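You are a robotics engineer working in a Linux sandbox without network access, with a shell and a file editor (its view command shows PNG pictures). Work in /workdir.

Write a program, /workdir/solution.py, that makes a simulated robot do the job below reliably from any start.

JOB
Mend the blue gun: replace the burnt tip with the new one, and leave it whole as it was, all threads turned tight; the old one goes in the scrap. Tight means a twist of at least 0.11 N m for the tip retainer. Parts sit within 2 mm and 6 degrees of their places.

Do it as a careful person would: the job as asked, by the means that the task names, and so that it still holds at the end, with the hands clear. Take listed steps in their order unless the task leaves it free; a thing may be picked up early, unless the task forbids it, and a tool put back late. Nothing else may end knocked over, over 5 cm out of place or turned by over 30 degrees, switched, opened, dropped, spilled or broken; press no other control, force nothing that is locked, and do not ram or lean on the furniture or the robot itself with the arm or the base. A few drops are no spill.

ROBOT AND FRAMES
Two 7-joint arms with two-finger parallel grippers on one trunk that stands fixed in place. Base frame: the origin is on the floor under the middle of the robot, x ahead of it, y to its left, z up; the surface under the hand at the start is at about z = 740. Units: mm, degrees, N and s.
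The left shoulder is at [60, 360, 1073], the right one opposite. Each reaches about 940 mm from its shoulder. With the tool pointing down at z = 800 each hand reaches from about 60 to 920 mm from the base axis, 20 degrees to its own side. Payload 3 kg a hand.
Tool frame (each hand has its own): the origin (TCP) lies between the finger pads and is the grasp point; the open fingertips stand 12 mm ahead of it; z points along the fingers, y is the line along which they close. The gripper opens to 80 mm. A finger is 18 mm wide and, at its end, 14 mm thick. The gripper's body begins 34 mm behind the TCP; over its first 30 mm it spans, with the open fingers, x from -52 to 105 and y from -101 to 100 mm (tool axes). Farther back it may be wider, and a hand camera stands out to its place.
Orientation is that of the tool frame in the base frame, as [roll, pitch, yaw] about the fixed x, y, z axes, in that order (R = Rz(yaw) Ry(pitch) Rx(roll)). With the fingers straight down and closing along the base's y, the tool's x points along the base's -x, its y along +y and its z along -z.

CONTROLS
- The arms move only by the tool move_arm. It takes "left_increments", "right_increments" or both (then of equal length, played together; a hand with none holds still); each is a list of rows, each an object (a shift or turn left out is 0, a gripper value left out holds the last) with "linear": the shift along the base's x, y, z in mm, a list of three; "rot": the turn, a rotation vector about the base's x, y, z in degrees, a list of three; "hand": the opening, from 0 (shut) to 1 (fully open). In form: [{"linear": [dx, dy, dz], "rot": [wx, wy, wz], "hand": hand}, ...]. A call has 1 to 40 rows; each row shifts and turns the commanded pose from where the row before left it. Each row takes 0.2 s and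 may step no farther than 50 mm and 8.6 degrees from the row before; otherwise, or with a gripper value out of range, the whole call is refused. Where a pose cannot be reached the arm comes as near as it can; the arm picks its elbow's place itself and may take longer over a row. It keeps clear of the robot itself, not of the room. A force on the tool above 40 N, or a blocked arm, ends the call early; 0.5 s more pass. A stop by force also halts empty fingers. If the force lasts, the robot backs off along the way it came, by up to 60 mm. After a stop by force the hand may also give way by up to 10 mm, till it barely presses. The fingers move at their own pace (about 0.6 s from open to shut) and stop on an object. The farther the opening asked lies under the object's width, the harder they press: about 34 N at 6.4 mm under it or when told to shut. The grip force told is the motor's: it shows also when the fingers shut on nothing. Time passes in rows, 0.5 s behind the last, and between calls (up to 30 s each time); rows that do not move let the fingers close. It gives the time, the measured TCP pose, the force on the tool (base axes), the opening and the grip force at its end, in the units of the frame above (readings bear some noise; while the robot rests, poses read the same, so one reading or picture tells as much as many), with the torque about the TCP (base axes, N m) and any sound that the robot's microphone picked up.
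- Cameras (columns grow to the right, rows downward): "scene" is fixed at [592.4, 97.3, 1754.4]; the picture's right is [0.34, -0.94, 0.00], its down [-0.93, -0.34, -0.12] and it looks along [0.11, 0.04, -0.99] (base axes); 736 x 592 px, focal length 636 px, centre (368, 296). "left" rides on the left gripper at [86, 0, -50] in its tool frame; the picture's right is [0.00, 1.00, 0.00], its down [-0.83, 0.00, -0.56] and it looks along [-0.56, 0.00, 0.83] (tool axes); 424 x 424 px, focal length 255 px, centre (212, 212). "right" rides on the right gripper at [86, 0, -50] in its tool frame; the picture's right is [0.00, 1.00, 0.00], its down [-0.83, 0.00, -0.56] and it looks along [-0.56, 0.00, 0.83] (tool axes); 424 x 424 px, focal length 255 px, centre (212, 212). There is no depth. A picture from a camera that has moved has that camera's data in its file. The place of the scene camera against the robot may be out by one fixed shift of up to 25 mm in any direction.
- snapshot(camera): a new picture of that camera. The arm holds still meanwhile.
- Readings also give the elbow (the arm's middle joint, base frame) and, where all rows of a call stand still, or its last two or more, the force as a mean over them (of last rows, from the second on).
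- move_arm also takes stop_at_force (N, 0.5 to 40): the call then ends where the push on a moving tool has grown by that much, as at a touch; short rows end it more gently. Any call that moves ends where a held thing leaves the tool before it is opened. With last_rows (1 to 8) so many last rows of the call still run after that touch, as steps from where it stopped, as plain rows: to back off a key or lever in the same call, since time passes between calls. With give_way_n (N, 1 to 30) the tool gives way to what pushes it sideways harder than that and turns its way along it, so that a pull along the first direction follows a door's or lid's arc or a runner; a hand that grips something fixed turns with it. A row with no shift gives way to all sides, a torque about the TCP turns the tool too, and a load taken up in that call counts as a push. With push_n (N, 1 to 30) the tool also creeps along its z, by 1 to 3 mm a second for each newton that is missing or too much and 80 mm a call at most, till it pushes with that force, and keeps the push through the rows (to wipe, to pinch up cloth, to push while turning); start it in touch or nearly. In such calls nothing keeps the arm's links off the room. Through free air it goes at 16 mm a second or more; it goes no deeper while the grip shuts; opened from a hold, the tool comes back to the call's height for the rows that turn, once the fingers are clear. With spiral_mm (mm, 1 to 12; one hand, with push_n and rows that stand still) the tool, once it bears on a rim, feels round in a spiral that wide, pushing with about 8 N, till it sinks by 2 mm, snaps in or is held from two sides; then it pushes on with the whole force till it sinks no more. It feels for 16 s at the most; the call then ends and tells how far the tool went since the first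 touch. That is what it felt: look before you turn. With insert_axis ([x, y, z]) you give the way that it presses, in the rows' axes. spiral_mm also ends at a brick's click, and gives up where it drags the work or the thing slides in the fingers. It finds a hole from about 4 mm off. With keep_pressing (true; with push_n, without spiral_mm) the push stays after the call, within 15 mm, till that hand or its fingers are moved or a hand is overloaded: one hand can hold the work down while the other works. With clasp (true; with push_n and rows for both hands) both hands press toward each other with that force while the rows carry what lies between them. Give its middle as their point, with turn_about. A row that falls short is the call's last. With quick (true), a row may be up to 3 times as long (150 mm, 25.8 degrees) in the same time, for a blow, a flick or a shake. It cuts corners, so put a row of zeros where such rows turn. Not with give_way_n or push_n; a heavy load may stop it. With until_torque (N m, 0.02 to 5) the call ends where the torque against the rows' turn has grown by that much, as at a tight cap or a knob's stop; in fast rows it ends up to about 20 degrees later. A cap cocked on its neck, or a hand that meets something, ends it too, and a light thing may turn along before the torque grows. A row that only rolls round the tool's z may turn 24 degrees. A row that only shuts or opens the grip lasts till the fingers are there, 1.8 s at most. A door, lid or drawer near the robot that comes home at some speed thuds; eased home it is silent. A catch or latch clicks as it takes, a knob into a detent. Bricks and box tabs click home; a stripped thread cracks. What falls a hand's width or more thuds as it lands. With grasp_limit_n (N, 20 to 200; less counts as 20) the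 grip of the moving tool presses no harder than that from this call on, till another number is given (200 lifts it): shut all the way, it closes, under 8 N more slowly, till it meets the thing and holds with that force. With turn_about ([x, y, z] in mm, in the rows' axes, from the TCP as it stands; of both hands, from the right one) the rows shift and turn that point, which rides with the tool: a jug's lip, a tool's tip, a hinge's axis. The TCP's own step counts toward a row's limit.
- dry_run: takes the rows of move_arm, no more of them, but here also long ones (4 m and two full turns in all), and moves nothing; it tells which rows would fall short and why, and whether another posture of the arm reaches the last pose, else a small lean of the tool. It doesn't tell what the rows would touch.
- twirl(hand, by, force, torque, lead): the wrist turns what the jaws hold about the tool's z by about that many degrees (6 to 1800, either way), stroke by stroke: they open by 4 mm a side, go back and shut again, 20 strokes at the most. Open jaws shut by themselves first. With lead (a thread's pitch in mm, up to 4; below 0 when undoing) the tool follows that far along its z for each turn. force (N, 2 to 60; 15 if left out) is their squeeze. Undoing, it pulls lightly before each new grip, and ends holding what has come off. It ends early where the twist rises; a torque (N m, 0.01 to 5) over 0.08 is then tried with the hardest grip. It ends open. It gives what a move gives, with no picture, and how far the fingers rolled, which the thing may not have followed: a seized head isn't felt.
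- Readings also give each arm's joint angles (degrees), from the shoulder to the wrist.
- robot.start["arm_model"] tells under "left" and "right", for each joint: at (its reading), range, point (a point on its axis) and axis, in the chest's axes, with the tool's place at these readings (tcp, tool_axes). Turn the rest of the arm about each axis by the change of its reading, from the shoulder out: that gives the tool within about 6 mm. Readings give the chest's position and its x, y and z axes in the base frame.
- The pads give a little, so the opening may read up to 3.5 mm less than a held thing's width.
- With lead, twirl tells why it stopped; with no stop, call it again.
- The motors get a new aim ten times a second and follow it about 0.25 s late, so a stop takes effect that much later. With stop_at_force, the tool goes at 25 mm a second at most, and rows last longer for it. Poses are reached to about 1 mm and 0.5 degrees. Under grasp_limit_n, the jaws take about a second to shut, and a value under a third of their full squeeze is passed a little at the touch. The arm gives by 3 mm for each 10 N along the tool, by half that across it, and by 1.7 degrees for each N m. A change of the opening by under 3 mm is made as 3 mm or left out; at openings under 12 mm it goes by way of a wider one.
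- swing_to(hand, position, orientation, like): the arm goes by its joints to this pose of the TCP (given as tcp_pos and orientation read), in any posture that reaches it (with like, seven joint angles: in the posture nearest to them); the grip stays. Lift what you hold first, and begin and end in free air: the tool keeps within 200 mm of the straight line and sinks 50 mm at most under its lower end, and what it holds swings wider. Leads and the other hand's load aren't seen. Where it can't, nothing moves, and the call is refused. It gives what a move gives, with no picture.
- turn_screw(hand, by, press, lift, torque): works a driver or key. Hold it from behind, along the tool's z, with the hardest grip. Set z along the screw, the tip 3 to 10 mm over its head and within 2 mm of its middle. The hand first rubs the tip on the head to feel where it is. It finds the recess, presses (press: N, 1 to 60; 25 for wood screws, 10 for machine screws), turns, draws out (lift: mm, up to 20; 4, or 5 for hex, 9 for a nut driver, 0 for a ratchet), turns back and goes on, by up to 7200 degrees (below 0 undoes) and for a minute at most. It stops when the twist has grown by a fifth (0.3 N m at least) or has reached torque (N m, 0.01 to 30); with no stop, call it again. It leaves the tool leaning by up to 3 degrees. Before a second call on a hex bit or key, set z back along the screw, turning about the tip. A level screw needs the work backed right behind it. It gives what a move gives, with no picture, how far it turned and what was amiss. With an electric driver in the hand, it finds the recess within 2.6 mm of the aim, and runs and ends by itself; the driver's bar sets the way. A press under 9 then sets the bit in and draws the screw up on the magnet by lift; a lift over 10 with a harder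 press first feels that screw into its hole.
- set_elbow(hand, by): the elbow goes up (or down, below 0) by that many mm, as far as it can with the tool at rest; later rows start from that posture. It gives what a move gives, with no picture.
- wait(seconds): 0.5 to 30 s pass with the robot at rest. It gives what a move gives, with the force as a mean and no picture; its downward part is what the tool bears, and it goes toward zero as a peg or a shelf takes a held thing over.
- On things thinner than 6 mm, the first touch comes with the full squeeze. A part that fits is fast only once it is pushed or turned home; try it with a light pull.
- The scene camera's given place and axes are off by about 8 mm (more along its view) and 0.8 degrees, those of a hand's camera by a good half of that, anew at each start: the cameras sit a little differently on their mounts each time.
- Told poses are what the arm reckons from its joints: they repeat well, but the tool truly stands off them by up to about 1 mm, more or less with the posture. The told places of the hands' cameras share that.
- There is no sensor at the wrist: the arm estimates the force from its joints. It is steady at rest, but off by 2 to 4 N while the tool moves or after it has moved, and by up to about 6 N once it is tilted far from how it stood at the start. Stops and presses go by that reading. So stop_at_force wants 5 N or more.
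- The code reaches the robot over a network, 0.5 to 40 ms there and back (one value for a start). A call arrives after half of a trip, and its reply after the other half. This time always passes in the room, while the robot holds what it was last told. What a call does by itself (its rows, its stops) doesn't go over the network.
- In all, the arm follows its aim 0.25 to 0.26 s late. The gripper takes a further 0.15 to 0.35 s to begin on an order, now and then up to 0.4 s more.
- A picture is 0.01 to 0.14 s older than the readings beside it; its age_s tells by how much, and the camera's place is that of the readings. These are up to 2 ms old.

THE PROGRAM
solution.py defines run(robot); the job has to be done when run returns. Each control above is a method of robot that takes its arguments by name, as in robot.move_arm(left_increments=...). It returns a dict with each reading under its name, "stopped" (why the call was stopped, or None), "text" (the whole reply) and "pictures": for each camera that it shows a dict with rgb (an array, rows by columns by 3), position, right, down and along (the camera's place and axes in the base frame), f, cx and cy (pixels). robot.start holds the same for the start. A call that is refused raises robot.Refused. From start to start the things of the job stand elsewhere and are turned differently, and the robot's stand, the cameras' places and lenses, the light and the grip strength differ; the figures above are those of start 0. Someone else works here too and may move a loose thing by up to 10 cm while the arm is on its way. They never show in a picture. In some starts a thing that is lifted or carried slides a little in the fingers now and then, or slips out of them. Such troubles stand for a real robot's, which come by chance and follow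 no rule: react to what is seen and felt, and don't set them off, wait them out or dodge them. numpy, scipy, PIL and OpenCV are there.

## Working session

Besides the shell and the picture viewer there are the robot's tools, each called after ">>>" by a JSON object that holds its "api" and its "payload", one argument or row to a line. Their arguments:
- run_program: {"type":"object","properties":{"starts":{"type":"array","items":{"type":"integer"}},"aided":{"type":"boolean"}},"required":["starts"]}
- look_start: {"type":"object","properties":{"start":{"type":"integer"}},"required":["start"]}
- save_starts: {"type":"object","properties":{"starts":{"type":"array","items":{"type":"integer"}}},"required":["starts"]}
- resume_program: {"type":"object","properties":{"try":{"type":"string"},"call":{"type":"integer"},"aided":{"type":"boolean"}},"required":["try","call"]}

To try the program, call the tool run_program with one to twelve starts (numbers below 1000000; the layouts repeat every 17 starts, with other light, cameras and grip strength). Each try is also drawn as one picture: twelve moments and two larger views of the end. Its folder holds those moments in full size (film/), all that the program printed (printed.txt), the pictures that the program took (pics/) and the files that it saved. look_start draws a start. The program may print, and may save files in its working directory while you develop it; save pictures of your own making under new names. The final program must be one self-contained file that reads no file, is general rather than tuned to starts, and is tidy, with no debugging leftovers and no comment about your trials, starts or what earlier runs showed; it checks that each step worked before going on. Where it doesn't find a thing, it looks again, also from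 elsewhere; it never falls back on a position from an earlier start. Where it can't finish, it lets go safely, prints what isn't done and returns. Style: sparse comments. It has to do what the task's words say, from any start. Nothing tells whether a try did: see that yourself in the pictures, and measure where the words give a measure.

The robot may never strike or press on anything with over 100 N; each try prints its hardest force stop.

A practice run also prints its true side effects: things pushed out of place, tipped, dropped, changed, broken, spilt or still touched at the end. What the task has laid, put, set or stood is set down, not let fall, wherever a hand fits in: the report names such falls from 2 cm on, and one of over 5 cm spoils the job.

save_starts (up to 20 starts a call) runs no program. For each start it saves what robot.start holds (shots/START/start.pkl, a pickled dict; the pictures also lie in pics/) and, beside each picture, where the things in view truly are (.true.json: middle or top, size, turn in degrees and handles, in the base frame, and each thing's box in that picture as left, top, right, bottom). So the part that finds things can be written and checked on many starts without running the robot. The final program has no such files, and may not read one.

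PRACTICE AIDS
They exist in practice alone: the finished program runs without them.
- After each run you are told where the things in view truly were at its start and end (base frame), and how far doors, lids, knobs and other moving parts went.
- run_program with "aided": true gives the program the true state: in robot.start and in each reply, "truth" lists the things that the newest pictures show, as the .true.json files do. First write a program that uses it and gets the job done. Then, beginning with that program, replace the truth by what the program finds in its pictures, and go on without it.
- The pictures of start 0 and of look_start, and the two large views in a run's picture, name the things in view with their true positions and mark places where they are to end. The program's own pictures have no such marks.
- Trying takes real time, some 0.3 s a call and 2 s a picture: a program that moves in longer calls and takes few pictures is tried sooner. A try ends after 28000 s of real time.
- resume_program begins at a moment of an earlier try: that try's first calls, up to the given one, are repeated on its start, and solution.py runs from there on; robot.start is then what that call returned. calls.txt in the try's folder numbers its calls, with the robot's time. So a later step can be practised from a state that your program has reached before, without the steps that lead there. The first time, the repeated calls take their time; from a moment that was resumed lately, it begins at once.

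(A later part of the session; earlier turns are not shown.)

```bash
cd /workdir && ls && wc -l src/*.py && cat mk.sh && cat src/a_vision.py
```

```text
__pycache__
ba.py
base.py
brief.sh
drop.py
drop2.py
e1.py
e2.py
e3.py
e4.py
e5.py
e6.py
e7.py
ed.py
final.py
holds.pkl
lg.py
m.png
m1.png
mk.sh
mont.py
ov.py
pics
runs
shots
show.sh
solution.py
src
src_v1
src_v2
src_v3
src_v4
src_v5
start0
survey.py
t1.py
t2.py
t3.py
t4.py
t5.py
t6.py
t_cal.py
t_cal2.py
tjob.py
tmc.py
tmc2.py
tmount.py
tnom.py
tplan.py
tplan2.py
tv.py
tv2.py
tv3.py
tv4.py
tv5.py
tv6.py
u1.py
u10.py
u11.py
u12.py
u2.py
u3.py
u4.py
u5.py
u6.py
u7.py
u8.py
u9.py
v1.py
v2.py
v3.py
v4.py
v5.py
v6.py
v7.py
v8.py
v9.py
x1.py
  411 src/a_vision.py
  317 src/b_hand.py
  752 src/c_job.py
   86 src/z_dbg.py
 1566 total
#!/bin/bash
cd /workdir
cat src/a_vision.py src/b_hand.py src/c_job.py > final.py
if [ "$1" = "final" ]; then cp final.py solution.py; else cat final.py src/z_dbg.py $1 > solution.py; fi
python3 -m py_compile solution.py && python3 -m pyflakes final.py 2>/dev/null; wc -l solution.py
"""Replace the burnt tip of the blue welding gun."""
import copy
import itertools

import cv2
import numpy as np
from scipy.ndimage import binary_fill_holes, map_coordinates
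from scipy.optimize import least_squares
from scipy.spatial.transform import Rotation

TABLE = 740.0
UP = np.array([0.0, 0.0, 1.0])
DOWN = np.diag([-1.0, 1.0, -1.0])

# Outlines as (height above the foot, radius).
NOZZLE = [(0, 16), (58, 16), (76, 11.5)]
RETAINER = [(0, 10.3), (18.5, 10.3)]
TIP = [(0, 3.8), (7, 3.8), (7, 6.5), (10, 6.5), (10, 4.9), (37, 4.9), (43, 3.3)]
HANDLE = [(64, 16), (200, 16)]
TRAY = np.array([94.0, 74.0, 28.0])
PIXEL_ERROR = 0.4


def unit(v):
    return np.asarray(v, float) / np.linalg.norm(v)


def turn(vector):
    return Rotation.from_rotvec(vector, degrees=True).as_matrix()


def heading(angle):
    return np.array([np.cos(np.radians(angle)), np.sin(np.radians(angle)), 0.0])


def bearing(v):
    return np.degrees(np.arctan2(v[1], v[0]))


def at(p, z):
    return np.array([p[0], p[1], z], float)


def flat(v):
    return float(np.hypot(v[0], v[1]))


def ramp(x, low, high):
    return np.clip((x - low) / (high - low), 0, 1)


def blur(image, sigma):
    return cv2.GaussianBlur(image.astype(np.float32), (0, 0), sigma)


def disc(radius):
    return cv2.getStructuringElement(cv2.MORPH_ELLIPSE, (2 * radius + 1,) * 2)


def filled(image):
    solid = (image > 0.5).astype(np.uint8)
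    solid[-1:] = cv2.morphologyEx(solid[-1:], cv2.MORPH_CLOSE, np.ones((1, 81)))
    return np.maximum(image, cv2.erode(binary_fill_holes(solid).astype(np.float32), disc(1)))


def sample(image, uv):
    return map_coordinates(image, [uv[..., 1] - 0.5, uv[..., 0] - 0.5], order=1, mode="nearest")


def corners(xs, ys, zs):
    return np.array(list(itertools.product(xs, ys, zs)), float)


def ring(axis):
    side = unit(np.cross(axis, UP if abs(axis[2]) < 0.7 else [1, 0, 0]))
    a = np.linspace(0, 2 * np.pi, 24, endpoint=False)[:, None]
    return np.cos(a) * side + np.sin(a) * np.cross(axis, side)


def lathe(outline, foot, axis=UP):
    """The convex pieces of a turned part."""
    around = ring(axis)
    return [np.vstack([foot + axis * z + around * r for z, r in pair])
            for pair in zip(outline, outline[1:]) if pair[0][0] != pair[1][0]]


def tray_shape(x):
    box = corners((-0.5, 0.5), (-0.5, 0.5), (0, 1)) * TRAY
    return [box @ turn(UP * x[2]).T + at(x, TABLE)]


def finger_shapes(opening):
    """Tips and shanks of both fingers, in tool axes."""
    h = opening / 2
    tip = corners((-9, 9), (h, h + 14.5), (-3.5, 12))
    shank = np.vstack([corners((-9, 9), (h + 8, h + 16), [-3]), corners((-11, 11), (h + 18, h + 34), [-22]),
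                       corners((-11, 11), (h + 12, h + 40), [-34])])
    return [piece * [1, s, 1] for piece in (tip, shank) for s in (1, -1)]


def pad_edges(opening):
    """Points on the edges of the black pads, each with a neighbour further along the edge."""
    h = opening / 2 - 0.2
    even = np.linspace(0.2, 0.82, 7)
    edges = [((8.5, h, 10.4), (8.5, h + 9.4, 10.4), even),
             ((8.5, h + 9.4, 10.4), (8.5, h + 9.6, -4.55), even),
             ((8.5, h + 9.6, -4.55), (8.5, h, -4.55), even),
             ((8.5, h + 8.65, -4.55), (-8.5, h + 8.3, -4.9), even),
             ((-8.5, h + 8.3, -4.9), (-8.5, h, -4.9), even),
             ((-8.5, h, -4.9), (-8.5, h, 10.4), np.array([0.08, 0.16, 0.24, 0.8, 0.88]))]
    points, ahead = [], []
    for s, (a, b, t) in itertools.product((1, -1), edges):
        a, b = np.multiply(a, [1, s, 1]), np.multiply(b, [1, s, 1])
        points.append(a + t[:, None] * (b - a))
        ahead.append(points[-1] + 0.1 * s * (b - a))
    return np.vstack(points), np.vstack(ahead)


def calibrate(shots, eye, axes):
    """Where a hand's camera really sits, from its own pads. shots: (picture, opening)."""
    lens = shots[0][0]
    greys = [blur(picture["rgb"].mean(2), 0.8) for picture, _ in shots]
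    edges = [pad_edges(opening) for _, opening in shots]

    def mount(x):
        return eye + axes @ x[:3], axes @ turn(x[3:])

    def project(points, origin, frame):
        q = (points - origin) @ frame
        return q[..., :2] / q[..., 2:] * lens["f"] + (lens["cx"], lens["cy"])

    def outline(x, edge):
        uv, ahead = (project(points, *mount(x)) for points in edge)
        t = ahead - uv
        return uv, np.c_[t[:, 1], -t[:, 0]] / np.linalg.norm(t, axis=1)[:, None]

    span = np.arange(-14, 14.1, 0.7)
    shifts = corners(span, span, np.arange(-21, 21.1, 1.4))
    score = 0
    for grey, edge in zip(greys, edges):
        normal = outline(np.zeros(6), edge)[1][::3]
        uv = project(edge[0][::3], (eye + shifts @ axes.T)[:, None], axes)
        level = np.log(grey + 10)
        score += np.clip(sample(level, uv + 2 * normal) - sample(level, uv - 2 * normal), -0.3, 0.6).mean(1)
    x = np.r_[shifts[score.argmax()], 0, 0, 0]
    for width in (4, 2.5, 2):
        d = np.arange(-width, width + 0.01, 0.1)
        found = []
        for grey, edge in zip(greys, edges):
            uv, normal = outline(x, edge)
            line, step = uv[:, None] + d[:, None] * normal[:, None], 0.7 * normal[:, None]
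            rise = sample(grey, line + step) - sample(grey, line - step)
            k = rise.argmax(1)
            good = (rise.max(1) > 4) & (k > 0) & (k < len(d) - 1)
            found.append((edge, uv + d[k, None] * normal, normal * good[:, None]))

        def misfit(x):
            off = [((outline(x, edge)[0] - uv) * normal).sum(1) for edge, uv, normal in found]
            return np.r_[np.concatenate(off) / np.sqrt(len(found)), x[3:] / 0.45]

        x = least_squares(misfit, x, loss="soft_l1", f_scale=0.4).x
    return mount(x)


class View:
    """One picture, with its camera's place and maps of the colours that matter."""

    def __init__(self, picture, eye, axes, hidden=()):
        self.eye, self.axes, self.f = eye, axes, picture["f"]
        self.centre = np.array([picture["cx"], picture["cy"]], float)
        rgb = blur(picture["rgb"], 0.6) + 1
        self.size = np.array(rgb.shape[1::-1])
        self.slopes = np.gradient(np.log(blur(picture["rgb"], 0.8) + 12), axis=(0, 1))
        lit = rgb[rgb[..., 1] > np.percentile(rgb[..., 1], 30)]
        rgb /= np.median(lit / lit[:, 1:2], axis=0) * np.median(lit[:, 1])
        r, g, b = rgb.transpose(2, 0, 1)
        self.grey = rgb.mean(2)
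        self.tint = (rgb.max(2) - rgb.min(2)) / (rgb.max(2) + 0.06)
        chroma = r - b
        strength = chroma / (r + 0.04)
        hue = (g - b) / np.maximum(chroma, 0.02)

        def tinted(low, high, least):
            own = chroma * ramp(hue, low - 0.08, low) * ramp(hue, high + 0.08, high)
            sure = cv2.dilate(ramp(strength, least, least + 0.12) * (own > 0.5 * chroma), disc(2))
            image = sure * ramp(own / np.maximum(cv2.dilate(own, disc(2)), 0.1), 0.2, 0.8)
            shining = np.isin(glares, glares[cv2.dilate(image, disc(2)) > 0.7]) & small_glare
            return filled(cv2.morphologyEx(np.maximum(image, shining), cv2.MORPH_CLOSE, disc(2)))

        _, glares, stats, _ = cv2.connectedComponentsWithStats((picture["rgb"][..., 0] > 240).astype(np.uint8))
        small_glare = (stats[:, 4] < 3000)[glares]
        copper = tinted(0.2, 0.42, 0.3)
        around = cv2.morphologyEx(self.grey, cv2.MORPH_CLOSE, disc(17))
        self.colour = {"copper": copper,
                       "brass": tinted(0.64, 1.0, 0.26),
                       "yellow": tinted(0.62, 1.0, 0.42),
                       "burnt": np.maximum(copper, ramp(self.grey / around, 0.8, 0.4) * ramp(chroma, 0.3, 0.2)),
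                       "blue": ramp((b - r) / (b + 0.04), 0.2, 0.4)}
        self.open = ~self.covered(hidden, 3)

    def project(self, points):
        q = (np.asarray(points) - self.eye) @ self.axes
        return q[..., :2] / np.maximum(q[..., 2:], 5) * self.f + self.centre

    def on_level(self, uv, z):
        ray = np.concatenate([(uv - self.centre) / self.f, np.ones_like(uv[..., :1])], -1) @ self.axes.T
        return self.eye + ray * (z - self.eye[2]) / np.minimum(ray[..., 2:], -1e-3)

    def shows(self, points):
        uv = self.project(points)
        inside = ((uv > 4) & (uv < self.size - 4)).all(-1)
        u, v = np.moveaxis(np.clip(uv, 0, self.size - 1).astype(int), -1, 0)
        return inside & self.open[v, u]

    def draw(self, pieces, box):
        width, height = box[2] - box[0], box[3] - box[1]
        canvas = np.zeros((4 * height, 4 * width), np.uint8)
        for piece in pieces:
            uv = (self.project(piece) - box[:2]) * 4 - 0.5
            cv2.fillConvexPoly(canvas, cv2.convexHull(np.round(uv * 16).astype(np.int32)), 255, shift=4)
        return cv2.resize(canvas, (width, height), interpolation=cv2.INTER_AREA) / np.float32(255)

    def covered(self, pieces, margin):
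        return cv2.dilate(self.draw(pieces, (0, 0, *self.size)), disc(margin)) > 0.05

    def without(self, pieces, margin):
        """This view with some shapes masked out."""
        view = copy.copy(self)
        view.open = self.open & ~self.covered(pieces, margin)
        return view

    def share(self, colour, pieces):
        """How much of a shape shows the colour."""
        inside = self.covered(pieces, 0) & self.open
        return self.colour[colour][inside].sum() / max(inside.sum(), 1)

    def match(self, colour, pieces):
        """How well a shape has the colour and its upper and lower outline lies on edges, 0 to 1."""
        uv = self.project(np.vstack(pieces))
        low, high = (np.clip(bound, 0, self.size).astype(int) for bound in (uv.min(0) - 4, uv.max(0) + 5))
        if (high - low).min() < 3:
            return 0.0
        part = np.s_[low[1]:high[1], low[0]:high[0]]
        shape, keep = self.draw(pieces, (*low, *high)), self.open[part]
        dv, du = np.gradient(blur(shape, 0.6))
        across = self.slopes[0][part] * dv[..., None] + self.slopes[1][part] * du[..., None]
        edge = ramp(np.linalg.norm(across, axis=2) / (np.hypot(du, dv) + 1e-6), 0, 0.1)
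        return np.prod([(image * weight)[keep].sum() / (weight[keep].sum() + 1)
                        for image, weight in ((edge, abs(dv)), (self.colour[colour][part], shape))])

    def area(self, pixels, place):
        """The size in mm2 of so many pixels at that place."""
        return pixels * ((place - self.eye) @ self.axes[:, 2] / self.f) ** 2

    def bare(self):
        """The pixels that show bare bench: wide, smooth and grey."""
        level = blur(np.log(self.grey + 0.05), 1.0)
        slope = np.hypot(*np.gradient(level))
        rough = ((slope > 0.03) | (blur(self.tint, 1.0) > 0.24)).astype(np.uint8)
        rough = cv2.morphologyEx(rough, cv2.MORPH_CLOSE, disc(2))
        count, labels, stats, _ = cv2.connectedComponentsWithStats(1 - rough, connectivity=4)
        wide = [i for i in range(1, count) if stats[i, 4] > 7000 and np.median(self.grey[labels == i]) > 0.62]
        _, labels, stats, _ = cv2.connectedComponentsWithStats((~np.isin(labels, wide)).astype(np.uint8))
        return (labels == 0) | (stats[:, 4] < 70)[labels]

    def patches(self, colour, least=12):
        """The pixels of each patch of a colour."""
        mask = ((self.colour[colour] > 0.6) & self.open).astype(np.uint8)
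        count, labels, stats, _ = cv2.connectedComponentsWithStats(cv2.morphologyEx(mask, cv2.MORPH_CLOSE, disc(1)))
        return [np.argwhere(labels == i)[:, ::-1] + 0.5 for i in range(1, count) if stats[i, 4] >= least]


def fit(views, colour, shape, x, spread=99):
    """Moves shape(x) onto the colour in the views. Gives x and how well the outlines agree, 0 to 1."""
    x = start = np.array(x, float)
    prior = np.ones(len(x)) / np.square(spread)
    for sigma in (3.0, 1.0):
        crops, weights = [], []
        for view in views:
            uv = view.project(np.vstack(shape(x)))
            low = np.clip(uv.min(0) - 6 * sigma, 0, view.size).astype(int)
            high = np.clip(uv.max(0) + 6 * sigma, 0, view.size).astype(int)
            if (high - low).min() > 4:
                part, box = np.s_[low[1]:high[1], low[0]:high[0]], (*low, *high)
                crops.append((view, box, blur(view.colour[colour][part], sigma), view.open[part]))
                edges = np.square(np.gradient(blur(view.draw(shape(x), box), sigma))).sum()
                weights.append(np.full(view.open[part].sum(), 2 / (edges + 1) / PIXEL_ERROR ** 2))
        if not crops:
            return x, 0.0

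        def drawn(x):
            pieces = shape(x)
            return np.concatenate([blur(view.draw(pieces, box), sigma)[keep] for view, box, _, keep in crops])

        seen = np.concatenate([image[keep] for _, _, image, keep in crops])
        for _ in range(4):
            slope = np.array([drawn(x + d / 2) - drawn(x - d / 2) for d in np.eye(len(x))])
            pull = slope * np.concatenate(weights)
            step = np.linalg.solve(pull @ slope.T + np.diag(prior), pull @ (seen - drawn(x)) + prior * (start - x))
            x = x + np.clip(step, -8, 8)
            if abs(step).max() < 0.05:
                break
    model = drawn(x)
    return x, float(np.minimum(model, seen).sum() / (np.maximum(model, seen).sum() + 1e-6))


def over_bench(p):
    return 430 < p[0] < 940 and abs(p[1]) < 700


def patch_places(view, colour, z, areas):
    """Pixels, centre and long direction of each patch of a colour whose area (mm2) lies in the range."""
    for pixels in view.patches(colour):
        centre = view.on_level(pixels.mean(0), z)
        if over_bench(centre) and areas[0] < view.area(len(pixels), centre) < areas[1]:
            spread = np.cov(view.on_level(pixels, z)[:, :2].T)
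            yield pixels, centre, bearing(np.linalg.eigh(spread)[1][:, 1])


def spot_gun(view, seat):
    """The nozzle's foot and the handle's bearing: a copper tube with a blue handle beside it."""
    for _, centre, _ in patch_places(view, "copper", seat + 38, (500, 3600)):
        foot, score = fit([view], "copper", lambda x: lathe(NOZZLE, at(x, seat)), centre[:2])
        root = at(foot, TABLE + 29)
        blue = np.vstack([view.on_level(pixels, root[2]) - root for pixels in view.patches("blue")] + [UP * 999])
        blue = blue[np.linalg.norm(blue, axis=1) < 210]
        if score > 0.6 and len(blue) > 150:
            way, score = fit([view], "blue", lambda x: lathe(HANDLE, root, heading(x[0])), [bearing(blue.mean(0))])
            if score > 0.4:
                return at(foot, seat), way[0]
    return None


def spot_tray(view, known=None):
    """How well the yellow tray is seen, and its middle and turn. Where it is known to be, a part of it will do."""
    best = (0.0, None)
    for pixels, centre, _ in patch_places(view, "yellow", TABLE + 14, (1500, 11000)):
        yellow = view.colour["yellow"] > 0.6
        near = np.argwhere(yellow)[:, ::-1] + 0.5
        near = near[np.linalg.norm(view.on_level(near, centre[2]) - centre, axis=1) < 62]
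        whole = np.zeros(yellow.shape, np.float32)
        cv2.fillConvexPoly(whole, cv2.convexHull(np.vstack([pixels, near]).astype(np.int32)), 1)
        view.colour["tray"] = whole
        if known is not None:
            x, score = fit([view], "tray", tray_shape, known, 5)
            if score > 0.88 and flat(x - known) < 8:
                return score, x
        for angle in range(0, 180, 30):
            x, score = fit([view], "tray", tray_shape, [*centre[:2], angle])
            score *= view.shows(tray_shape(x)[0]).mean() ** 0.25
            best = max(best, (score, x), key=lambda option: option[0])
    return best


def rest_fits(views, part, middle, angles):
    """The part fitted standing, and lying along each angle: (score, foot, axis), best first."""
    def lying(x):
        axis = heading(x[3]) * np.cos(np.radians(x[4])) + UP * np.sin(np.radians(x[4]))
        return x[:3] - axis * part.length / 2, axis

    free = 3 if len(views) > 1 else 0.01
    x, score = fit(views, part.colour, part.shape, at(middle, TABLE), (99, 99, free))
    options = [(score + (0.12 if part.foot is None else 0.02), x, UP)]
    if part.outline is NOZZLE:
        x, score = fit(views, part.colour, lambda x: part.shape(x, -UP), x + UP * part.length, (99, 99, free))
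        options.append((score - 0.01, x, -UP))
    low = views[0].on_level(views[0].project(middle), TABLE + part.width / 2 + 0.5)
    for angle in angles:
        x, score = fit(views, part.colour, lambda x: part.shape(*lying(x)), [*low, angle, 0], (99, 99, free, 99, free))
        options.append((score, *lying(x)))
    return sorted(options, key=lambda option: -option[0])


def spot_part(view, part):
    """Every place where the part seems to be on the bench: (score, middle, axis)."""
    side = 1.6 * part.radius * part.length
    found = []
    for pixels, centre, angle in patch_places(view, part.colour, TABLE + part.length / 2, (0.2 * side, 2.2 * side)):
        if part.colour != "burnt" or 0.03 < sample(view.colour["copper"], pixels).mean() < 0.6:
            score, foot, axis = rest_fits([view], part, centre, (angle, angle + 180))[0]
            shown = view.shows(part.cloud(foot, axis)).mean()
            if score > 0.6 and shown > 0.6:
                found.append((score * shown, foot + axis * part.length / 2, axis))
    return found


def narrow_end(views, retainer):
    """The way from the retainer's wide threaded bore to its narrow hole, told from the end that faces the camera."""
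    foot, axis, middle = retainer.foot, retainer.axis, retainer.middle()
    facing = unit(views[0].eye - middle) @ axis
    if abs(facing) < 0.6:
        return axis
    out, contrasts = axis * np.sign(facing), []
    for view in views:
        shift, _ = fit([view], retainer.colour, lambda x: retainer.shape(foot + at(x, 0), axis), [0, 0])
        end = middle + at(shift, 0) + out * retainer.length / 2
        inner, outer = (sample(view.grey + 0.03, view.project(end + r * ring(axis))) for r in (6.7, 9.1))
        contrasts.append(np.median(abs(np.log(inner / outer))))
    return -out if min(contrasts) > 0.3 else out


def clutter(views, centre, span, apart=()):
    """Bench points round the centre, and which of them no view shows as bare."""
    steps = np.arange(-span, span + 1, 4.0)
    points = corners(centre[0] + steps, centre[1] + steps, [TABLE])
    seen, bare = np.zeros((2, len(points)), bool)
    for view in views:
        shown, uv = view.shows(points), view.project(points)
        seen |= shown
        bare |= shown & (sample((view.bare() | view.covered(apart, 9)).astype(np.float32), uv) > 0.5)
    return points, seen & ~bare, seen
```

```bash
cd /workdir && cat src/b_hand.py
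```

```text
UPPER_ARM, FOREARM = 326.4, 392.6


class Trouble(Exception):
    """A step did not work out."""


class Lost(Trouble):
    """A thing is nowhere to be seen."""


class Part:
    def __init__(self, name, outline, colour, width, grip, seat, place):
        self.name, self.outline, self.colour = name, outline, colour
        self.width = width  # the opening that holds it
        self.grip = grip  # from its foot up to where it is held
        self.seat = seat  # the height of its foot on the gun
        self.length = outline[-1][0]
        self.radius = max(r for _, r in outline)
        self.place = place  # "gun", "hand", "bench", "scrap" or None
        self.foot, self.axis = None, UP
        self.home = False  # back on the gun for good
        self.spin = 0.0  # how far it has been turned about its axis
        self.doubted = []  # places where it was looked for in vain
        self.barred = []  # poses in which taking it or setting it down did not work

    def shape(self, foot=None, axis=UP):
        return lathe(self.outline, self.foot, self.axis) if foot is None else lathe(self.outline, foot, axis)

    def profile(self):
        along = np.linspace(0, self.length, int(self.length / 4) + 2)
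        return along, np.interp(along, *np.transpose(self.outline))

    def cloud(self, foot, axis):
        return np.vstack([piece[::2] for piece in lathe(list(zip(*self.profile())), foot, axis)])

    def middle(self):
        return self.foot + self.axis * self.length / 2

    def standing(self):
        return abs(self.axis[2]) > 0.9

    def true_to_bench(self):
        return self.standing() or abs(self.axis[2]) < 0.1

    def put(self, place, foot, axis=UP):
        self.place, self.foot, self.axis, self.home = place, foot, axis, False

    def lay(self, middle, axis):
        self.put("bench", middle - axis * self.length / 2, axis)

    def landing(self, pitch):
        """For a hold that is upright at this pitch: by how many quarter turns it can be set down off upright, and at
        which pitch. What is missing to a rest, it tips by itself."""
        for quarters in (0, 1, -1, 2, -2):
            exact = pitch - 90 * quarters
            leeway = 28 * (quarters % 2)
            if -20 - leeway <= exact <= 50 + leeway:
                return quarters, np.clip(exact, -20, 50)
        return 1, 0.0


class Pose:
    """A tool pose: fingers down, turned by yaw, then leant by a level rotation vector."""

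    def __init__(self, p, yaw=0.0, lean=(0, 0, 0)):
        self.p, self.yaw, self.lean = np.array(p, float), float(yaw), np.array(lean, float)
        self.R = turn(self.lean) @ turn(UP * yaw) @ DOWN

    def to(self, p):
        return Pose(p, self.yaw, self.lean)

    def moved(self, shift):
        return self.to(self.p + shift)

    def at_height(self, z):
        return self.to(at(self.p, z))

    def like(self, other):
        return np.linalg.norm(self.p - other.p) < 8 and np.linalg.norm(self.R - other.R) < 0.2

    def carry(self, points):
        return points @ self.R.T + self.p


def pitched(p, yaw, pitch):
    """A pose with the jaws level and the camera's side raised by pitch."""
    return Pose(p, yaw, pitch * heading(yaw + 90))


def between(start, goal, pace, turning=7.5):
    turns = abs(goal.yaw - start.yaw), flat(goal.lean - start.lean)
    count = int(np.ceil(max(np.linalg.norm(goal.p - start.p) / pace, (flat(turns) + 0.3 * min(turns)) / turning, 1)))
    ends = (start.p, goal.p), (start.yaw, goal.yaw), (start.lean, goal.lean)
    return [Pose(*(a + t * (b - a) for a, b in ends)) for t in np.linspace(0, 1, count + 1)]


def path(start, goal, pace, turning=7.5):
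    steps = between(start, goal, pace, turning)
    return [{"linear": (b.p - a.p).tolist(),
             "rot": Rotation.from_matrix(b.R @ a.R.T).as_rotvec(degrees=True).round(4).tolist()}
            for a, b in zip(steps, steps[1:])]


def upright_pitch(axis):
    """The pitch of the hand that turns an axis, given in tool axes, upward."""
    return np.degrees(np.arctan2(axis[0], -axis[2]))


def hand_boxes(opening):
    """Boxes round the fingers, gripper, camera and flange, in tool axes."""
    h = opening / 2
    boxes = [((-22, -101, -64), (22, 101, -34)), ((-33, -101, -100), (33, 101, -64)),
             ((-52, -20, -100), (-30, 20, -55)), ((68, -18, -85), (110, 18, -38)),
             ((-47, -88, -150), (47, 88, -100)), ((-56, -56, -260), (56, 56, -150))]
    for x, y0, y1, z0, z1 in ((9, 0, 14.5, -4, 11), (10, 8, 24, -14, -4), (11, 12, 40, -34, -14)):
        boxes += [((-x, h + y0, z0), (x, h + y1, z1)), ((-x, -h - y1, z0), (x, -h - y0, z1))]
    return np.array(boxes, float)


def lowest(pose, opening):
    """How far the hand reaches below its TCP."""
    return -(hand_boxes(opening) * pose.R[2]).min(1).sum(1).min()


def clearance(pose, opening, points):
    """The gap between the hand and the points, up to 25 mm."""
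    q = (points - pose.p) @ pose.R
    q = q[(abs(q[:, 0] - 27) < 110) & (abs(q[:, 1]) < 127) & (q[:, 2] < 37)]
    gap = 25.0
    for low, high in hand_boxes(opening) if len(q) else ():
        outside = np.maximum(np.maximum(low - q, q - high), 0)
        gap = min(gap, np.sqrt(np.square(outside).sum(1).min()))
    return gap


class Hand:
    def __init__(self, robot, readings, side):
        self.robot, self.readings, self.side = robot, readings, side
        self.sign = 1 if side == "left" else -1
        model = readings["arm_model"][side]
        self.shoulder = np.add(readings["chest position"], model["point"][0])
        self.roll_range = model["range"][6]
        self.load = None
        self.base, self.axis = np.zeros(3), -UP  # the load's foot and axis, in tool axes
        self.sure = True  # whether these are known well enough to fit the load
        self.resting = False
        self.rest = Pose(self.shoulder + [380, self.sign * 130, 10])
        self.posture = model["at"]
        self.aim = pose = self.pose
        picture = readings["pictures"][side]
        self.told = (pose.R.T @ (picture["position"] - pose.p),
                     pose.R.T @ np.array([picture["right"], picture["down"], picture["along"]]).T)
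        self.shots, self.mount = [], self.told

    @property
    def opening(self):
        return min(self.readings[self.side + "_opening"], 80.0)

    @property
    def pose(self):
        p = np.array(self.readings[self.side + "_tcp_pos"], float)
        R = Rotation.from_euler("xyz", self.readings[self.side + "_orientation"], degrees=True).as_matrix()
        axis = np.cross(-UP, R[:, 2])
        lean = axis / (np.linalg.norm(axis) + 1e-12) * np.degrees(np.arccos(np.clip(-R[2, 2], -1, 1)))
        yaw = bearing((turn(lean).T @ R @ DOWN)[:, 0])
        off = self.sign * (self.readings[self.side + "_joint angles"][6] - self.wrist_angles(Pose(p, yaw, lean))[2])
        return Pose(p, yaw + 360 * round(off / 360), lean)

    @property
    def pitch(self):
        return upright_pitch(self.axis)

    def held(self, pose):
        return pose.carry(self.base), pose.R @ self.axis

    def hang(self, pose):
        """How far the hand and its load reach below the TCP."""
        load = np.vstack(self.load.shape(*self.held(pose)))[:, 2].min() if self.load else np.inf
        return max(lowest(pose, self.opening), pose.p[2] - load)

    def forearm(self, pose):
        """Where the wrist is at this pose, from the shoulder, and the way the forearm points with the elbow up."""
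        z = pose.R[:, 2]
        flange = pose.p - 207 * z - self.shoulder
        way = unit(flange)
        for _ in range(3):
            wrist = flange - 88 * unit(way - z * (way @ z))
            reach = np.linalg.norm(wrist)
            drop = np.arccos(min((reach ** 2 + FOREARM ** 2 - UPPER_ARM ** 2) / (2 * FOREARM * reach), 1))
            slope = np.arcsin(wrist[2] / reach) - drop - 0.21
            way = np.cos(slope) * unit(at(wrist, 0)) + np.sin(slope) * UP
        return wrist, way

    def slack(self, pose):
        """How much of the arm's reach is left at this pose."""
        return UPPER_ARM + FOREARM - np.linalg.norm(self.forearm(pose)[0])

    def wrist_angles(self, pose):
        """About where the last three joints stand at this pose: twist, bend and roll."""
        way, z = self.forearm(pose)[1], pose.R[:, 2]
        side, plain = heading(bearing(way) + 90), pose.yaw - bearing(way)
        roll = plain + (bearing(-way @ pose.R) - plain + 180) % 360 - 180
        return bearing([z @ np.cross(side, way), z @ side]), np.degrees(np.arccos(z @ way)), self.sign * roll

    def reaches(self, pose, spare=12):
        if self.slack(pose) < spare:
            return False
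        twist, bend, roll = self.wrist_angles(pose)
        return abs(twist) < 125 and bend > 18 and self.roll_range[0] + 14 < roll < self.roll_range[1] - 14

    def gap(self, pose, opening, points):
        """The gap between hand or wrist and the points, up to 25 mm."""
        gap = clearance(pose, opening, points)
        if flat(pose.lean) > 20:
            gap = min(gap, np.linalg.norm(points - self.shoulder - self.forearm(pose)[0], axis=1).min() - 65)
        return gap

    def within_reach(self, pose):
        while self.slack(pose) < 15:
            pose = pose.moved(5 * unit(at(self.shoulder - pose.p, 0)))
        return pose

    def call(self, control, **arguments):
        reply = getattr(self.robot, control)(**arguments)
        self.readings.update(reply)
        self.resting = False
        return reply

    def rows(self, rows, goal=None, **options):
        """Plays rows and keeps track of the commanded pose, which reads steadier than the measured one."""
        start, goal = self.aim, goal or self.aim
        for first in range(0, len(rows), 40):
            reply = self.call("move_arm", **{self.side + "_increments": rows[first:first + 40]}, **options)
            if reply["stopped"]:
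                break
        self.aim = goal
        now, way = self.pose, goal.p - start.p
        if reply["stopped"]:
            goal = goal.to(start.p + way * ((now.p - start.p) @ way) / (way @ way + 1e-9))
        off = now.p - goal.p
        goal = goal.moved(off if np.linalg.norm(off) > 2 else 0.3 * off)
        self.aim = goal if np.linalg.norm(now.R - goal.R) < 0.025 else now.to(goal.p)
        part = self.load
        if part and (self.opening < part.width - 3.5 or "left the" in (reply["stopped"] or "")):
            self.load = None
            part.put(None, at(now.p, TABLE))
            raise Trouble(f"the {part.name} slipped out of the fingers")
        return reply

    def can_follow(self, *goals):
        rows = [row for a, b in zip((self.aim, *goals), goals) for row in path(a, b, 70, 20)]
        return "short" not in self.robot.dry_run(**{self.side + "_increments": rows})["text"]

    def go(self, goal, pace=40, opening=None):
        rows = path(self.aim, goal, pace)
        if opening is not None:
            rows[0]["hand"] = opening / 80
        stopped = self.rows(rows, goal)["stopped"]
        if stopped:
            raise Trouble(f"the {self.side} arm was stopped: {stopped}")
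        if np.linalg.norm(self.aim.p - goal.p) + 150 * np.linalg.norm(self.aim.R - goal.R) > 40:
            self.call("swing_to", hand=self.side, position=self.rest.p.tolist(), orientation=[180, 0, 180],
                      like=self.posture)
            self.aim = self.pose
            raise Trouble(f"the {self.side} arm could not follow")

    def lower(self, goal):
        """Moves in among things, slowly enough to stop at a touch."""
        if self.feel(goal, 12, 5):
            raise Trouble(f"the {self.side} hand met something")

    def settle(self, goal):
        for limit in (0.8, 1.0, 2.5):
            if np.linalg.norm(goal.p - self.pose.p) < limit:
                return
            self.lower(goal)
        if np.linalg.norm(goal.p - self.pose.p) > limit:
            raise Trouble(f"the {self.side} arm falls short")

    def feel(self, goal, force, pace):
        """Moves slowly; tells whether the tool met something on the way."""
        return bool(self.rows(path(self.aim, goal, pace), goal, stop_at_force=force)["stopped"])

    def twirl(self, **arguments):
        reply = self.call("twirl", hand=self.side, **arguments)
        self.aim = self.pose
        return reply["fingers rolled"], reply["stopped"] or ""

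    def open(self, opening):
        self.load = None
        self.rows([{"hand": min(opening / 80, 1.0)}, {}])

    def shut_on(self, part, square=True):
        """Grips a part where it is known to be; tells whether it was there."""
        wide, pose = self.opening, self.aim
        self.rows([{"hand": 0.0}] + [{}] * 3)
        if not part.width - 3 < self.opening < min(wide - 1.5, part.width + 4.5 if square else 80):
            self.open(wide)
            return False
        axis, middle = part.axis @ pose.R, (part.middle() - pose.p) @ pose.R * [1, 0, 1]
        self.load, self.axis = part, unit(axis * [1, not square, 1])
        self.base = middle - self.axis * part.length / 2
        part.spin -= pose.yaw
        self.sure = square and abs(self.opening - part.width) < 1.8
        return True

    def look(self, picture=None):
        picture = picture or self.robot.snapshot(camera=self.side)["pictures"][self.side]
        if len(self.shots) < 4 and self.opening > 75:
            self.shots.append((picture, self.opening))
            self.mount = calibrate(self.shots, *self.told)
        pose = self.pose
        return View(picture, pose.carry(self.mount[0]), pose.R @ self.mount[1],
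                    [pose.carry(piece) for piece in finger_shapes(self.opening)])
```

```bash
cd /workdir && sed -n 1,380p src/c_job.py
```

```text
HOVER = 930.0
STUD = 856.0
PLATE = 8.0
TWIST = 0.2
POKES = [[np.zeros(3)]] + [[r * heading(a) for a in angles] for r, angles in (
    (1.6, (0, 180, 60, 240, 120, 300)), (3.1, (0, 180, 30, 210, 150, 330, 90, 270)))]


def block(xs, ys, zs):
    return corners(*(np.linspace(a, b, int((b - a) / 7) + 2) for a, b in (xs, ys, zs)))


def column(foot, radius, top):
    return np.vstack([piece for z in np.linspace(foot[2], top, int((top - foot[2]) / 12) + 2)[1:]
                      for piece in lathe([(-6, radius), (0, radius)], at(foot, z))])


def cheapest(options):
    return min(options, key=lambda option: option[0], default=(np.inf, None))


# The gun's neck, handle, trigger, clamp and hose, along and across its handle, above the bench.
GUN_BODY = [((-10, 60), (-12, 12), (8, 45)), ((60, 205), (-18, 18), (8, 46)), ((70, 125), (-10, 10), (46, 62)),
            ((130, 145), (-23, 23), (8, 53)), ((205, 280), (-11, 11), (0, 40))]
GUN_PLATE = ((-28, 168), (-35, 35), (PLATE - 6, PLATE))


class Job:
    def __init__(self, robot):
        self.robot, self.readings = robot, dict(robot.start)
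        self.hands = [Hand(robot, self.readings, side) for side in ("left", "right")]
        self.nozzle = Part("nozzle", NOZZLE, "copper", 31.9, 46, 818, "gun")
        self.retainer = Part("retainer", RETAINER, "brass", 20.8, 14.5, 847, "gun")
        self.old = Part("burnt tip", TIP, "burnt", 9.2, 33, 848, "gun")
        self.new = Part("new tip", TIP, "copper", 9.2, 28, 848, None)
        self.parts = [self.nozzle, self.retainer, self.old, self.new]
        self.gun = self.handle = self.tray = self.worker = None
        self.rise = 0.0  # how much higher the worker sees the gun than it is taken to be
        self.overview = []

    # The room

    def from_gun(self, points):
        return points @ turn(UP * self.handle).T + at(self.gun, TABLE)

    def gun_shape(self):
        stem = lathe([(30, 10), (62, 10), (62, 16), (90, 16), (90, 8), (116, 8)], at(self.gun, TABLE))
        return [self.from_gun(corners(*box)) for box in GUN_BODY] + stem

    def obstacles(self, apart=()):
        """Points on the gun, the parts, the tray and the leaning sheet behind them."""
        sheet = block((0, 0), (-400, 400), (0, 200))
        sheet[:, 0] = 0.55 * sheet[:, 2] + max(self.tray[0] + 50, self.gun[0] + 200)
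        clouds = [self.from_gun(block(*box)) for box in GUN_BODY + [GUN_PLATE]]
        clouds += [sheet + [0, self.gun[1], TABLE], column(at(self.gun, 790), 17, 835), column(at(self.gun, 835), 8, STUD)]
        clouds += [part.cloud(part.foot, part.axis) for part in self.parts
                   if part not in apart and part.place in ("gun", "bench")]
        return np.vstack(clouds if "tray" in apart else clouds + [self.tray_walls()])

    def tray_walls(self):
        box = block((-47, 47), (-37, 37), (TABLE + 4, TABLE + TRAY[2]))
        return box[(abs(box[:, 0]) > 46) | (abs(box[:, 1]) > 36)] @ turn(UP * self.tray[2]).T + at(self.tray, 0)

    def in_tray(self, points, margin=0):
        return (abs((points - at(self.tray, 0)) @ turn(UP * self.tray[2]))[..., :2] < TRAY[:2] / 2 - margin).all(-1)

    def on_plate(self, points, margin=0):
        local = ((points - self.gun) @ turn(UP * self.handle))[..., :2]
        low, high = np.transpose(GUN_PLATE[:2])
        return ((local > low - margin) & (local < high + margin)).all(-1)

    def ground(self, points):
        return TABLE + PLATE * self.on_plate(points) + 4 * self.in_tray(points)

    def bed(self, part):
        """Rests a loose part on the bench, plate or tray under it, unless it is seen to be on something higher."""
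        middle = part.middle()
        if part.standing():
            height, axis = self.ground(middle) + part.length / 2, part.axis
        else:
            along, radius = part.profile()
            along, level = along - part.length / 2, unit(at(part.axis, 0))
            under = self.ground(middle + along[:, None] * level) + radius
            slopes = np.linspace(-0.5, 0.5, 101)
            heights = (under - slopes[:, None] * along).max(1)
            height, axis = heights.min(), unit(level + UP * slopes[heights.argmin()])
        if middle[2] < height + 6:
            part.lay(at(middle, height), axis)

    def use(self, hand):
        """Makes room for this hand."""
        self.retire(self.hands[hand is self.hands[0]])
        return hand

    def retire(self, hand):
        if not hand.resting:
            self.travel(hand, hand.rest, None if hand.load else 80)
            hand.resting = True

    def safe_height(self, hand, start, goal):
        hang = max(hand.hang(pose) for pose in between(start, goal, np.inf))
        return self.nozzle.seat + self.nozzle.length + 15 + hang

    def travel(self, hand, goal, opening=None):
        """Up, across above everything on the bench, and down."""
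        now = hand.aim
        safe = self.safe_height(hand, now, goal)
        if flat(goal.p - now.p) > 4 or abs(goal.yaw - now.yaw) + flat(goal.lean - now.lean) > 4:
            if now.p[2] < safe - 3:
                hand.go(now.at_height(safe), 25)
            hand.go(goal.at_height(max(safe, goal.p[2])), 42, opening)
        else:
            hand.go(goal.at_height(max(min(safe, now.p[2]), goal.p[2])), 25, opening)
        if hand.aim.p[2] > goal.p[2] + 1:
            hand.lower(goal)

    def look_from(self, hand, p, yaw):
        self.travel(hand, hand.within_reach(Pose(p, yaw)), 80)
        hand.rows([{}])
        return hand.look()

    def lookouts(self, centre):
        """Views of the bench, from near the centre first."""
        for dx, dy, yaw in ((-70, 0, 0), (0, 0, 70), (0, 0, -70), (-200, 0, 0), (60, 0, 180), (-90, 220, 0),
                            (-90, 420, 0), (-90, -220, 0), (-90, -420, 0)):
            p = at(centre, 1020) + [dx, dy, 0]
            free = [hand for hand in self.hands if not hand.load]
            hand = self.use(min(free, key=lambda h: flat(p - h.shoulder) + 120 * h.resting))
            if not hand.reaches(Pose(p, yaw), -999):
                yaw -= 360 * np.sign(yaw)
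            if hand.reaches(Pose(p, yaw), -999):
                yield self.look_from(hand, p, yaw)

    # Finding things

    def survey(self):
        first = [hand.look(self.robot.start["pictures"][hand.side]) for hand in self.hands]
        ahead = np.mean([hand.aim.p for hand in self.hands], 0) + [150, 0, 0]
        views = itertools.chain(first, self.lookouts(ahead))
        found = next(filter(None, (spot_gun(view, self.nozzle.seat) for view in views)), None)
        if found is None:
            raise Lost("the gun was not found")
        self.gun, self.handle = found
        for hand in sorted(self.hands, key=lambda h: -h.sign * (self.gun[1] - h.aim.p[1])):
            self.overview.append(self.look_from(hand, at(self.gun, 1040) + [-130, hand.sign * 170 - 40, 0], 0))
        for part in self.parts[:3]:
            part.foot = at(self.gun, part.seat)
        self.find_tray(self.gun + [100, 0, 0], self.overview)
        self.find(self.new, self.gun, self.overview)
        self.worker = max(self.hands, key=self.merit)

    def merit(self, hand):
        slack = hand.slack(Pose(at(self.gun, 880)))
        if slack < 15:
            return slack - 100
        return (min(slack, 60) / 100 + hand.reaches(Pose(self.new.foot + UP * self.new.grip))
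                + (self.plan_scrap(hand)[0] < 50))

    def find_tray(self, near, views=()):
        looks = self.lookouts(near)
        score, tray = max((spot_tray(view) for view in views), key=lambda option: option[0], default=(0, None))
        while score < 0.84:
            view = next(looks, None)
            if view is None:
                raise Lost("the scrap tray was not found")
            score, tray = spot_tray(view)
        self.tray = tray

    def single_out(self, view, part):
        """The view without the gun, the parts on it and the nozzle, whose place it also keeps up to date."""
        shapes = [other.shape() for other in self.parts if other is not part and other.place == "gun"]
        view = view.without(sum(shapes, self.gun_shape()), 1)
        if part is self.nozzle or self.nozzle.place != "bench":
            return view
        if view.share("copper", self.nozzle.shape()) < 0.85:
            for _, middle, axis in spot_part(view, self.nozzle):
                if flat(middle - self.nozzle.middle()) < 130:
                    self.nozzle.lay(middle, axis)
        return view.without(self.nozzle.shape(), 4)

    def sightings(self, view, part, near):
        """Where the part seems to be, other known things aside: (doubt, (middle, axis))."""
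        others = [other.middle() for other in self.parts if other is not part and other.place == "bench"]
        others = view.project(others + [at(self.gun, STUD)])
        return [(flat(middle - near) / 1000 - score, (middle, axis)) for score, middle, axis in spot_part(view, part)
                if np.linalg.norm(others - view.project(middle), axis=1).min() > 9]

    def find(self, part, near, views=()):
        """Looks about for a part. What was there from the first, or has let it down before, counts less."""
        best = (0.1, None)
        for view in itertools.chain(views, self.lookouts(near)):
            for doubt, (middle, axis) in self.sightings(self.single_out(view, part), part, near):
                shape = part.shape(middle - axis * part.length / 2, axis)
                was_there = not views and any(first.share(part.colour, shape) > 0.4 for first in self.overview)
                doubt += 0.4 * (was_there + sum(flat(middle - place) < 30 for place in part.doubted))
                best = cheapest([best, (doubt, (middle, axis))])
            if best[0] < -0.55:
                break
        if best[1] is None:
            raise Lost(f"the {part.name} was not found")
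        part.lay(*best[1])

    def trace(self, part):
        """Finds a part that got away: on the gun, in the tray or on the bench."""
        near = part.foot
        if flat(near - self.gun) < 45 and self.seen_on_gun(part):
            return
        if part is self.old and flat(near - self.tray) < 200 and self.seen_in_tray():
            return
        self.find(part, near)

    def locate(self, hand, part):
        """Measures a loose part from two sides. Gives the views."""
        views = []
        for yaw in (-80 * hand.sign, 0, 60 * hand.sign, -140 * hand.sign, -200 * hand.sign):
            if not hand.reaches(Pose(part.middle(), yaw), -999):
                continue
            view = self.single_out(self.look_from(hand, at(part.middle(), HOVER), yaw), part)
            sight = cheapest(self.sightings(view, part, part.middle()))[1]
            if sight is None or flat(sight[0] - part.middle()) > 150:
                continue
            if flat(sight[0] - part.middle()) > 30:
                part.lay(*sight)
                raise Trouble(f"the {part.name} is not where it was")
            views.append(view)
            if len(views) > 1:
                score, foot, axis = rest_fits(views, part, sight[0], bearing(sight[1]) + np.arange(0, 360, 45))[0]
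                if score > 0.62:
                    self.note_rest(part, foot + axis * part.length / 2, axis, views)
                    return views
        part.doubted.append(part.middle())
        part.place = None
        raise Trouble(f"the {part.name} is not seen where it was")

    def note_rest(self, part, middle, axis, views):
        before = part.axis
        part.lay(middle, axis)
        if part is self.retainer:
            part.lay(middle, narrow_end(views, part) if part.standing() else axis * np.copysign(1, axis @ before))
        self.bed(part)

    def gun_views(self):
        hand = self.use(self.worker)
        return [self.look_from(hand, at(self.gun, HOVER + 5), yaw) for yaw in (-80 * hand.sign, 0)]

    def measure_gun(self):
        for _ in range(3):
            foot, score = fit(self.gun_views(), "copper", self.nozzle.shape, self.gun)
            moved, self.gun, self.rise = flat(foot - self.gun), at(foot, self.nozzle.seat), foot[2] - self.nozzle.seat
            if score > 0.75 and moved < 8:
                for part in self.parts[:3]:
                    part.foot = at(self.gun, part.seat)
                return
        raise Trouble("the nozzle is not seen clearly")

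    def seen_on_gun(self, part):
        """Looks whether the part is on the gun, and notes how high it sits."""
        views, seat = self.gun_views(), at(self.gun, part.seat + self.rise)
        if part is self.retainer:
            nose = lathe([(0, 4), (8, 3)], at(self.gun, self.new.seat + self.new.length - 9 + self.rise))
            if self.new.home and max(view.share("copper", nose) for view in views) < 0.4:
                self.new.put(None, at(self.gun, TABLE))
            views = [view.without(lathe([(-10, 6.5), (10, 6.5), (10, 5), (44, 5)], seat), 0) for view in views]
        score, lift = max((np.sqrt(np.prod([view.match(part.colour, part.shape(seat + UP * lift)) for view in views])), lift)
                          for lift in np.arange(-4, 30, 0.5))
        if score > 0.5:
            part.put("gun", at(self.gun, part.seat + lift))
        else:
            part.put(None, at(self.gun, TABLE))
        return part.place == "gun"

    def seen_in_tray(self):
        hand = self.use(min(self.hands, key=lambda h: flat(self.tray - h.shoulder) + 200 * h.resting))
        for yaw in (0, -80 * hand.sign, 60 * hand.sign):
            view = self.look_from(hand, at(self.tray, HOVER + 20), yaw)
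            score, tray = spot_tray(view, self.tray)
            self.tray = tray if score > 0.84 else self.tray
            rim = corners((-44, 44), (-34, 34), [TABLE + TRAY[2]]) @ turn(UP * self.tray[2]).T + at(self.tray, 0)
            inside = view.covered([rim], 0) & view.open
            if score > 0.7 and view.area(view.colour["burnt"][inside].sum(), at(self.tray, TABLE)) > 90:
                self.old.put("scrap", at(self.tray, TABLE))
                return True
        self.old.put(None, at(self.tray, TABLE))
        return False

    def check_hold(self, hand):
        """Sees how far the held part has slid, along itself or out of the fingers. Gives the view, that part masked."""
        part, view, pose = hand.load, hand.look(), hand.pose
        foot, axis = hand.held(pose)
        slides = [size * way for way in (hand.axis, UP) for size in np.arange(-22, 22.1, 0.5)]
        score, slide = max(((view.match(part.colour, part.shape(foot + pose.R @ slide, axis))
                             - 0.008 * np.linalg.norm(slide), slide) for slide in slides), key=lambda option: option[0])
        if hand.sure and score > 0.4 and np.linalg.norm(slide) > 2.2:
            hand.base = hand.base + slide
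        return view.without(part.shape(*hand.held(pose)), 6 if hand.sure else 40)

    # Taking

    def take(self, part, wanted):
        """Gets the part into a hand, the wanted one if it reaches. Gives the hand that has it."""
        if part.place == "gun":
            self.take_off(part)
        elif part.place == "bench":
            self.make_room(part, 60)
            points = self.obstacles([part])
            hand = min(self.hands, key=lambda h: min(self.plan_grasp(h, wanted, part, points)[0] + 25 * (h is not wanted),
                                                     999 - h.slack(Pose(part.foot))))
            self.pick_up(self.use(hand), wanted, part)
        return self.use(next(hand for hand in self.hands if hand.load is part))

    def make_room(self, part, distance):
        nozzle = self.nozzle
        if part is not nozzle and nozzle.place == "bench" and flat(nozzle.middle() - part.middle()) < distance:
            self.set_aside(nozzle)

    def lower_round(self, hand, pose, leeway):
        """Brings the open fingers down round a part; tells whether they got there."""
        if hand.feel(pose, 9, 5) and hand.pose.p[2] > pose.p[2] + 2.5:
            hand.go(hand.aim.moved(UP * 3))
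            hand.feel(pose, 12, 2)
        return hand.pose.p[2] < pose.p[2] + leeway

    def grip_on_gun(self, part):
        hand, pose = self.use(self.worker), Pose(part.foot + UP * part.grip)
        above = pose.at_height(max(912, part.foot[2] + part.length + 18))
        self.travel(hand, above, part.width + 20)
        hand.settle(above)
        if not (self.lower_round(hand, pose, 2.5) and hand.shut_on(part)):
            part.put(None, at(self.gun, TABLE))
            raise Trouble(f"the fingers missed the {part.name}")
        return hand

    def take_off(self, part):
        hand = self.grip_on_gun(part)
        part.home = False
        if part is self.retainer:
            self.unscrew(hand)
        start = hand.aim
        top = STUD if part.outline is TIP else self.old.seat + self.old.length
        clear = start.at_height(top + 6 + hand.hang(start))
        hand.go(start.moved(UP * 26), 2.5)
        if hand.pose.p[2] < start.p[2] + 20 or (clear.p[2] > hand.aim.p[2] and hand.feel(clear, 15, 4)):
            hand.open(part.width + 20)
            part.put(None, at(self.gun, TABLE))
            raise Trouble(f"the {part.name} does not come off")
        part.place = "hand"

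    def unscrew(self, hand):
        part, hand.load = hand.load, None
        for _ in range(5):
            stopped = hand.twirl(by=-1400, force=34, lead=-1.0, torque=0.8)[1]
            if "come off" in stopped and abs(hand.opening - part.width) < 1.8:
                hand.load = part
                return
        part.put(None, at(self.gun, TABLE))
        raise Trouble("the retainer does not come off")

    def fit_for_use(self, part, pitch, sure):
        """Whether a hold lets the hand take the part to where it belongs."""
        return part is self.old or (sure and -35 < pitch < 98)

    def grasps(self, part, wanted):
        """Ways to take a loose part, those that leave the least to do first: (cost, point, yaw, pitch, square)."""
        if part.standing():
            low = part.middle()[2] - part.length / 2
            points = [(higher, at(part.foot, low + part.grip - 4 + higher)) for higher in (0, 7)]
            yaws = [(yaw, 0) for yaw in range(-210, 211, 15)]
        else:
            points = [(40 * abs(shift), part.foot + part.axis * (part.grip - 4 + shift * part.length))
                      for shift in (0, -0.2, 0.15)]
            yaws = [(bearing(part.axis) + skew + half, abs(skew))
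                    for skew in (0, 25, -25, 50, -50, 88) for half in range(-360, 361, 180)]
        options = []
        for (yaw, skew), pitch in itertools.product(yaws, (0, 15, -15, 30, 45)):
            upright = upright_pitch(part.axis @ pitched(UP, yaw, pitch).R)
            if wanted and not skew and self.fit_for_use(part, upright, part.true_to_bench()):
                to_do = 0
            else:
```

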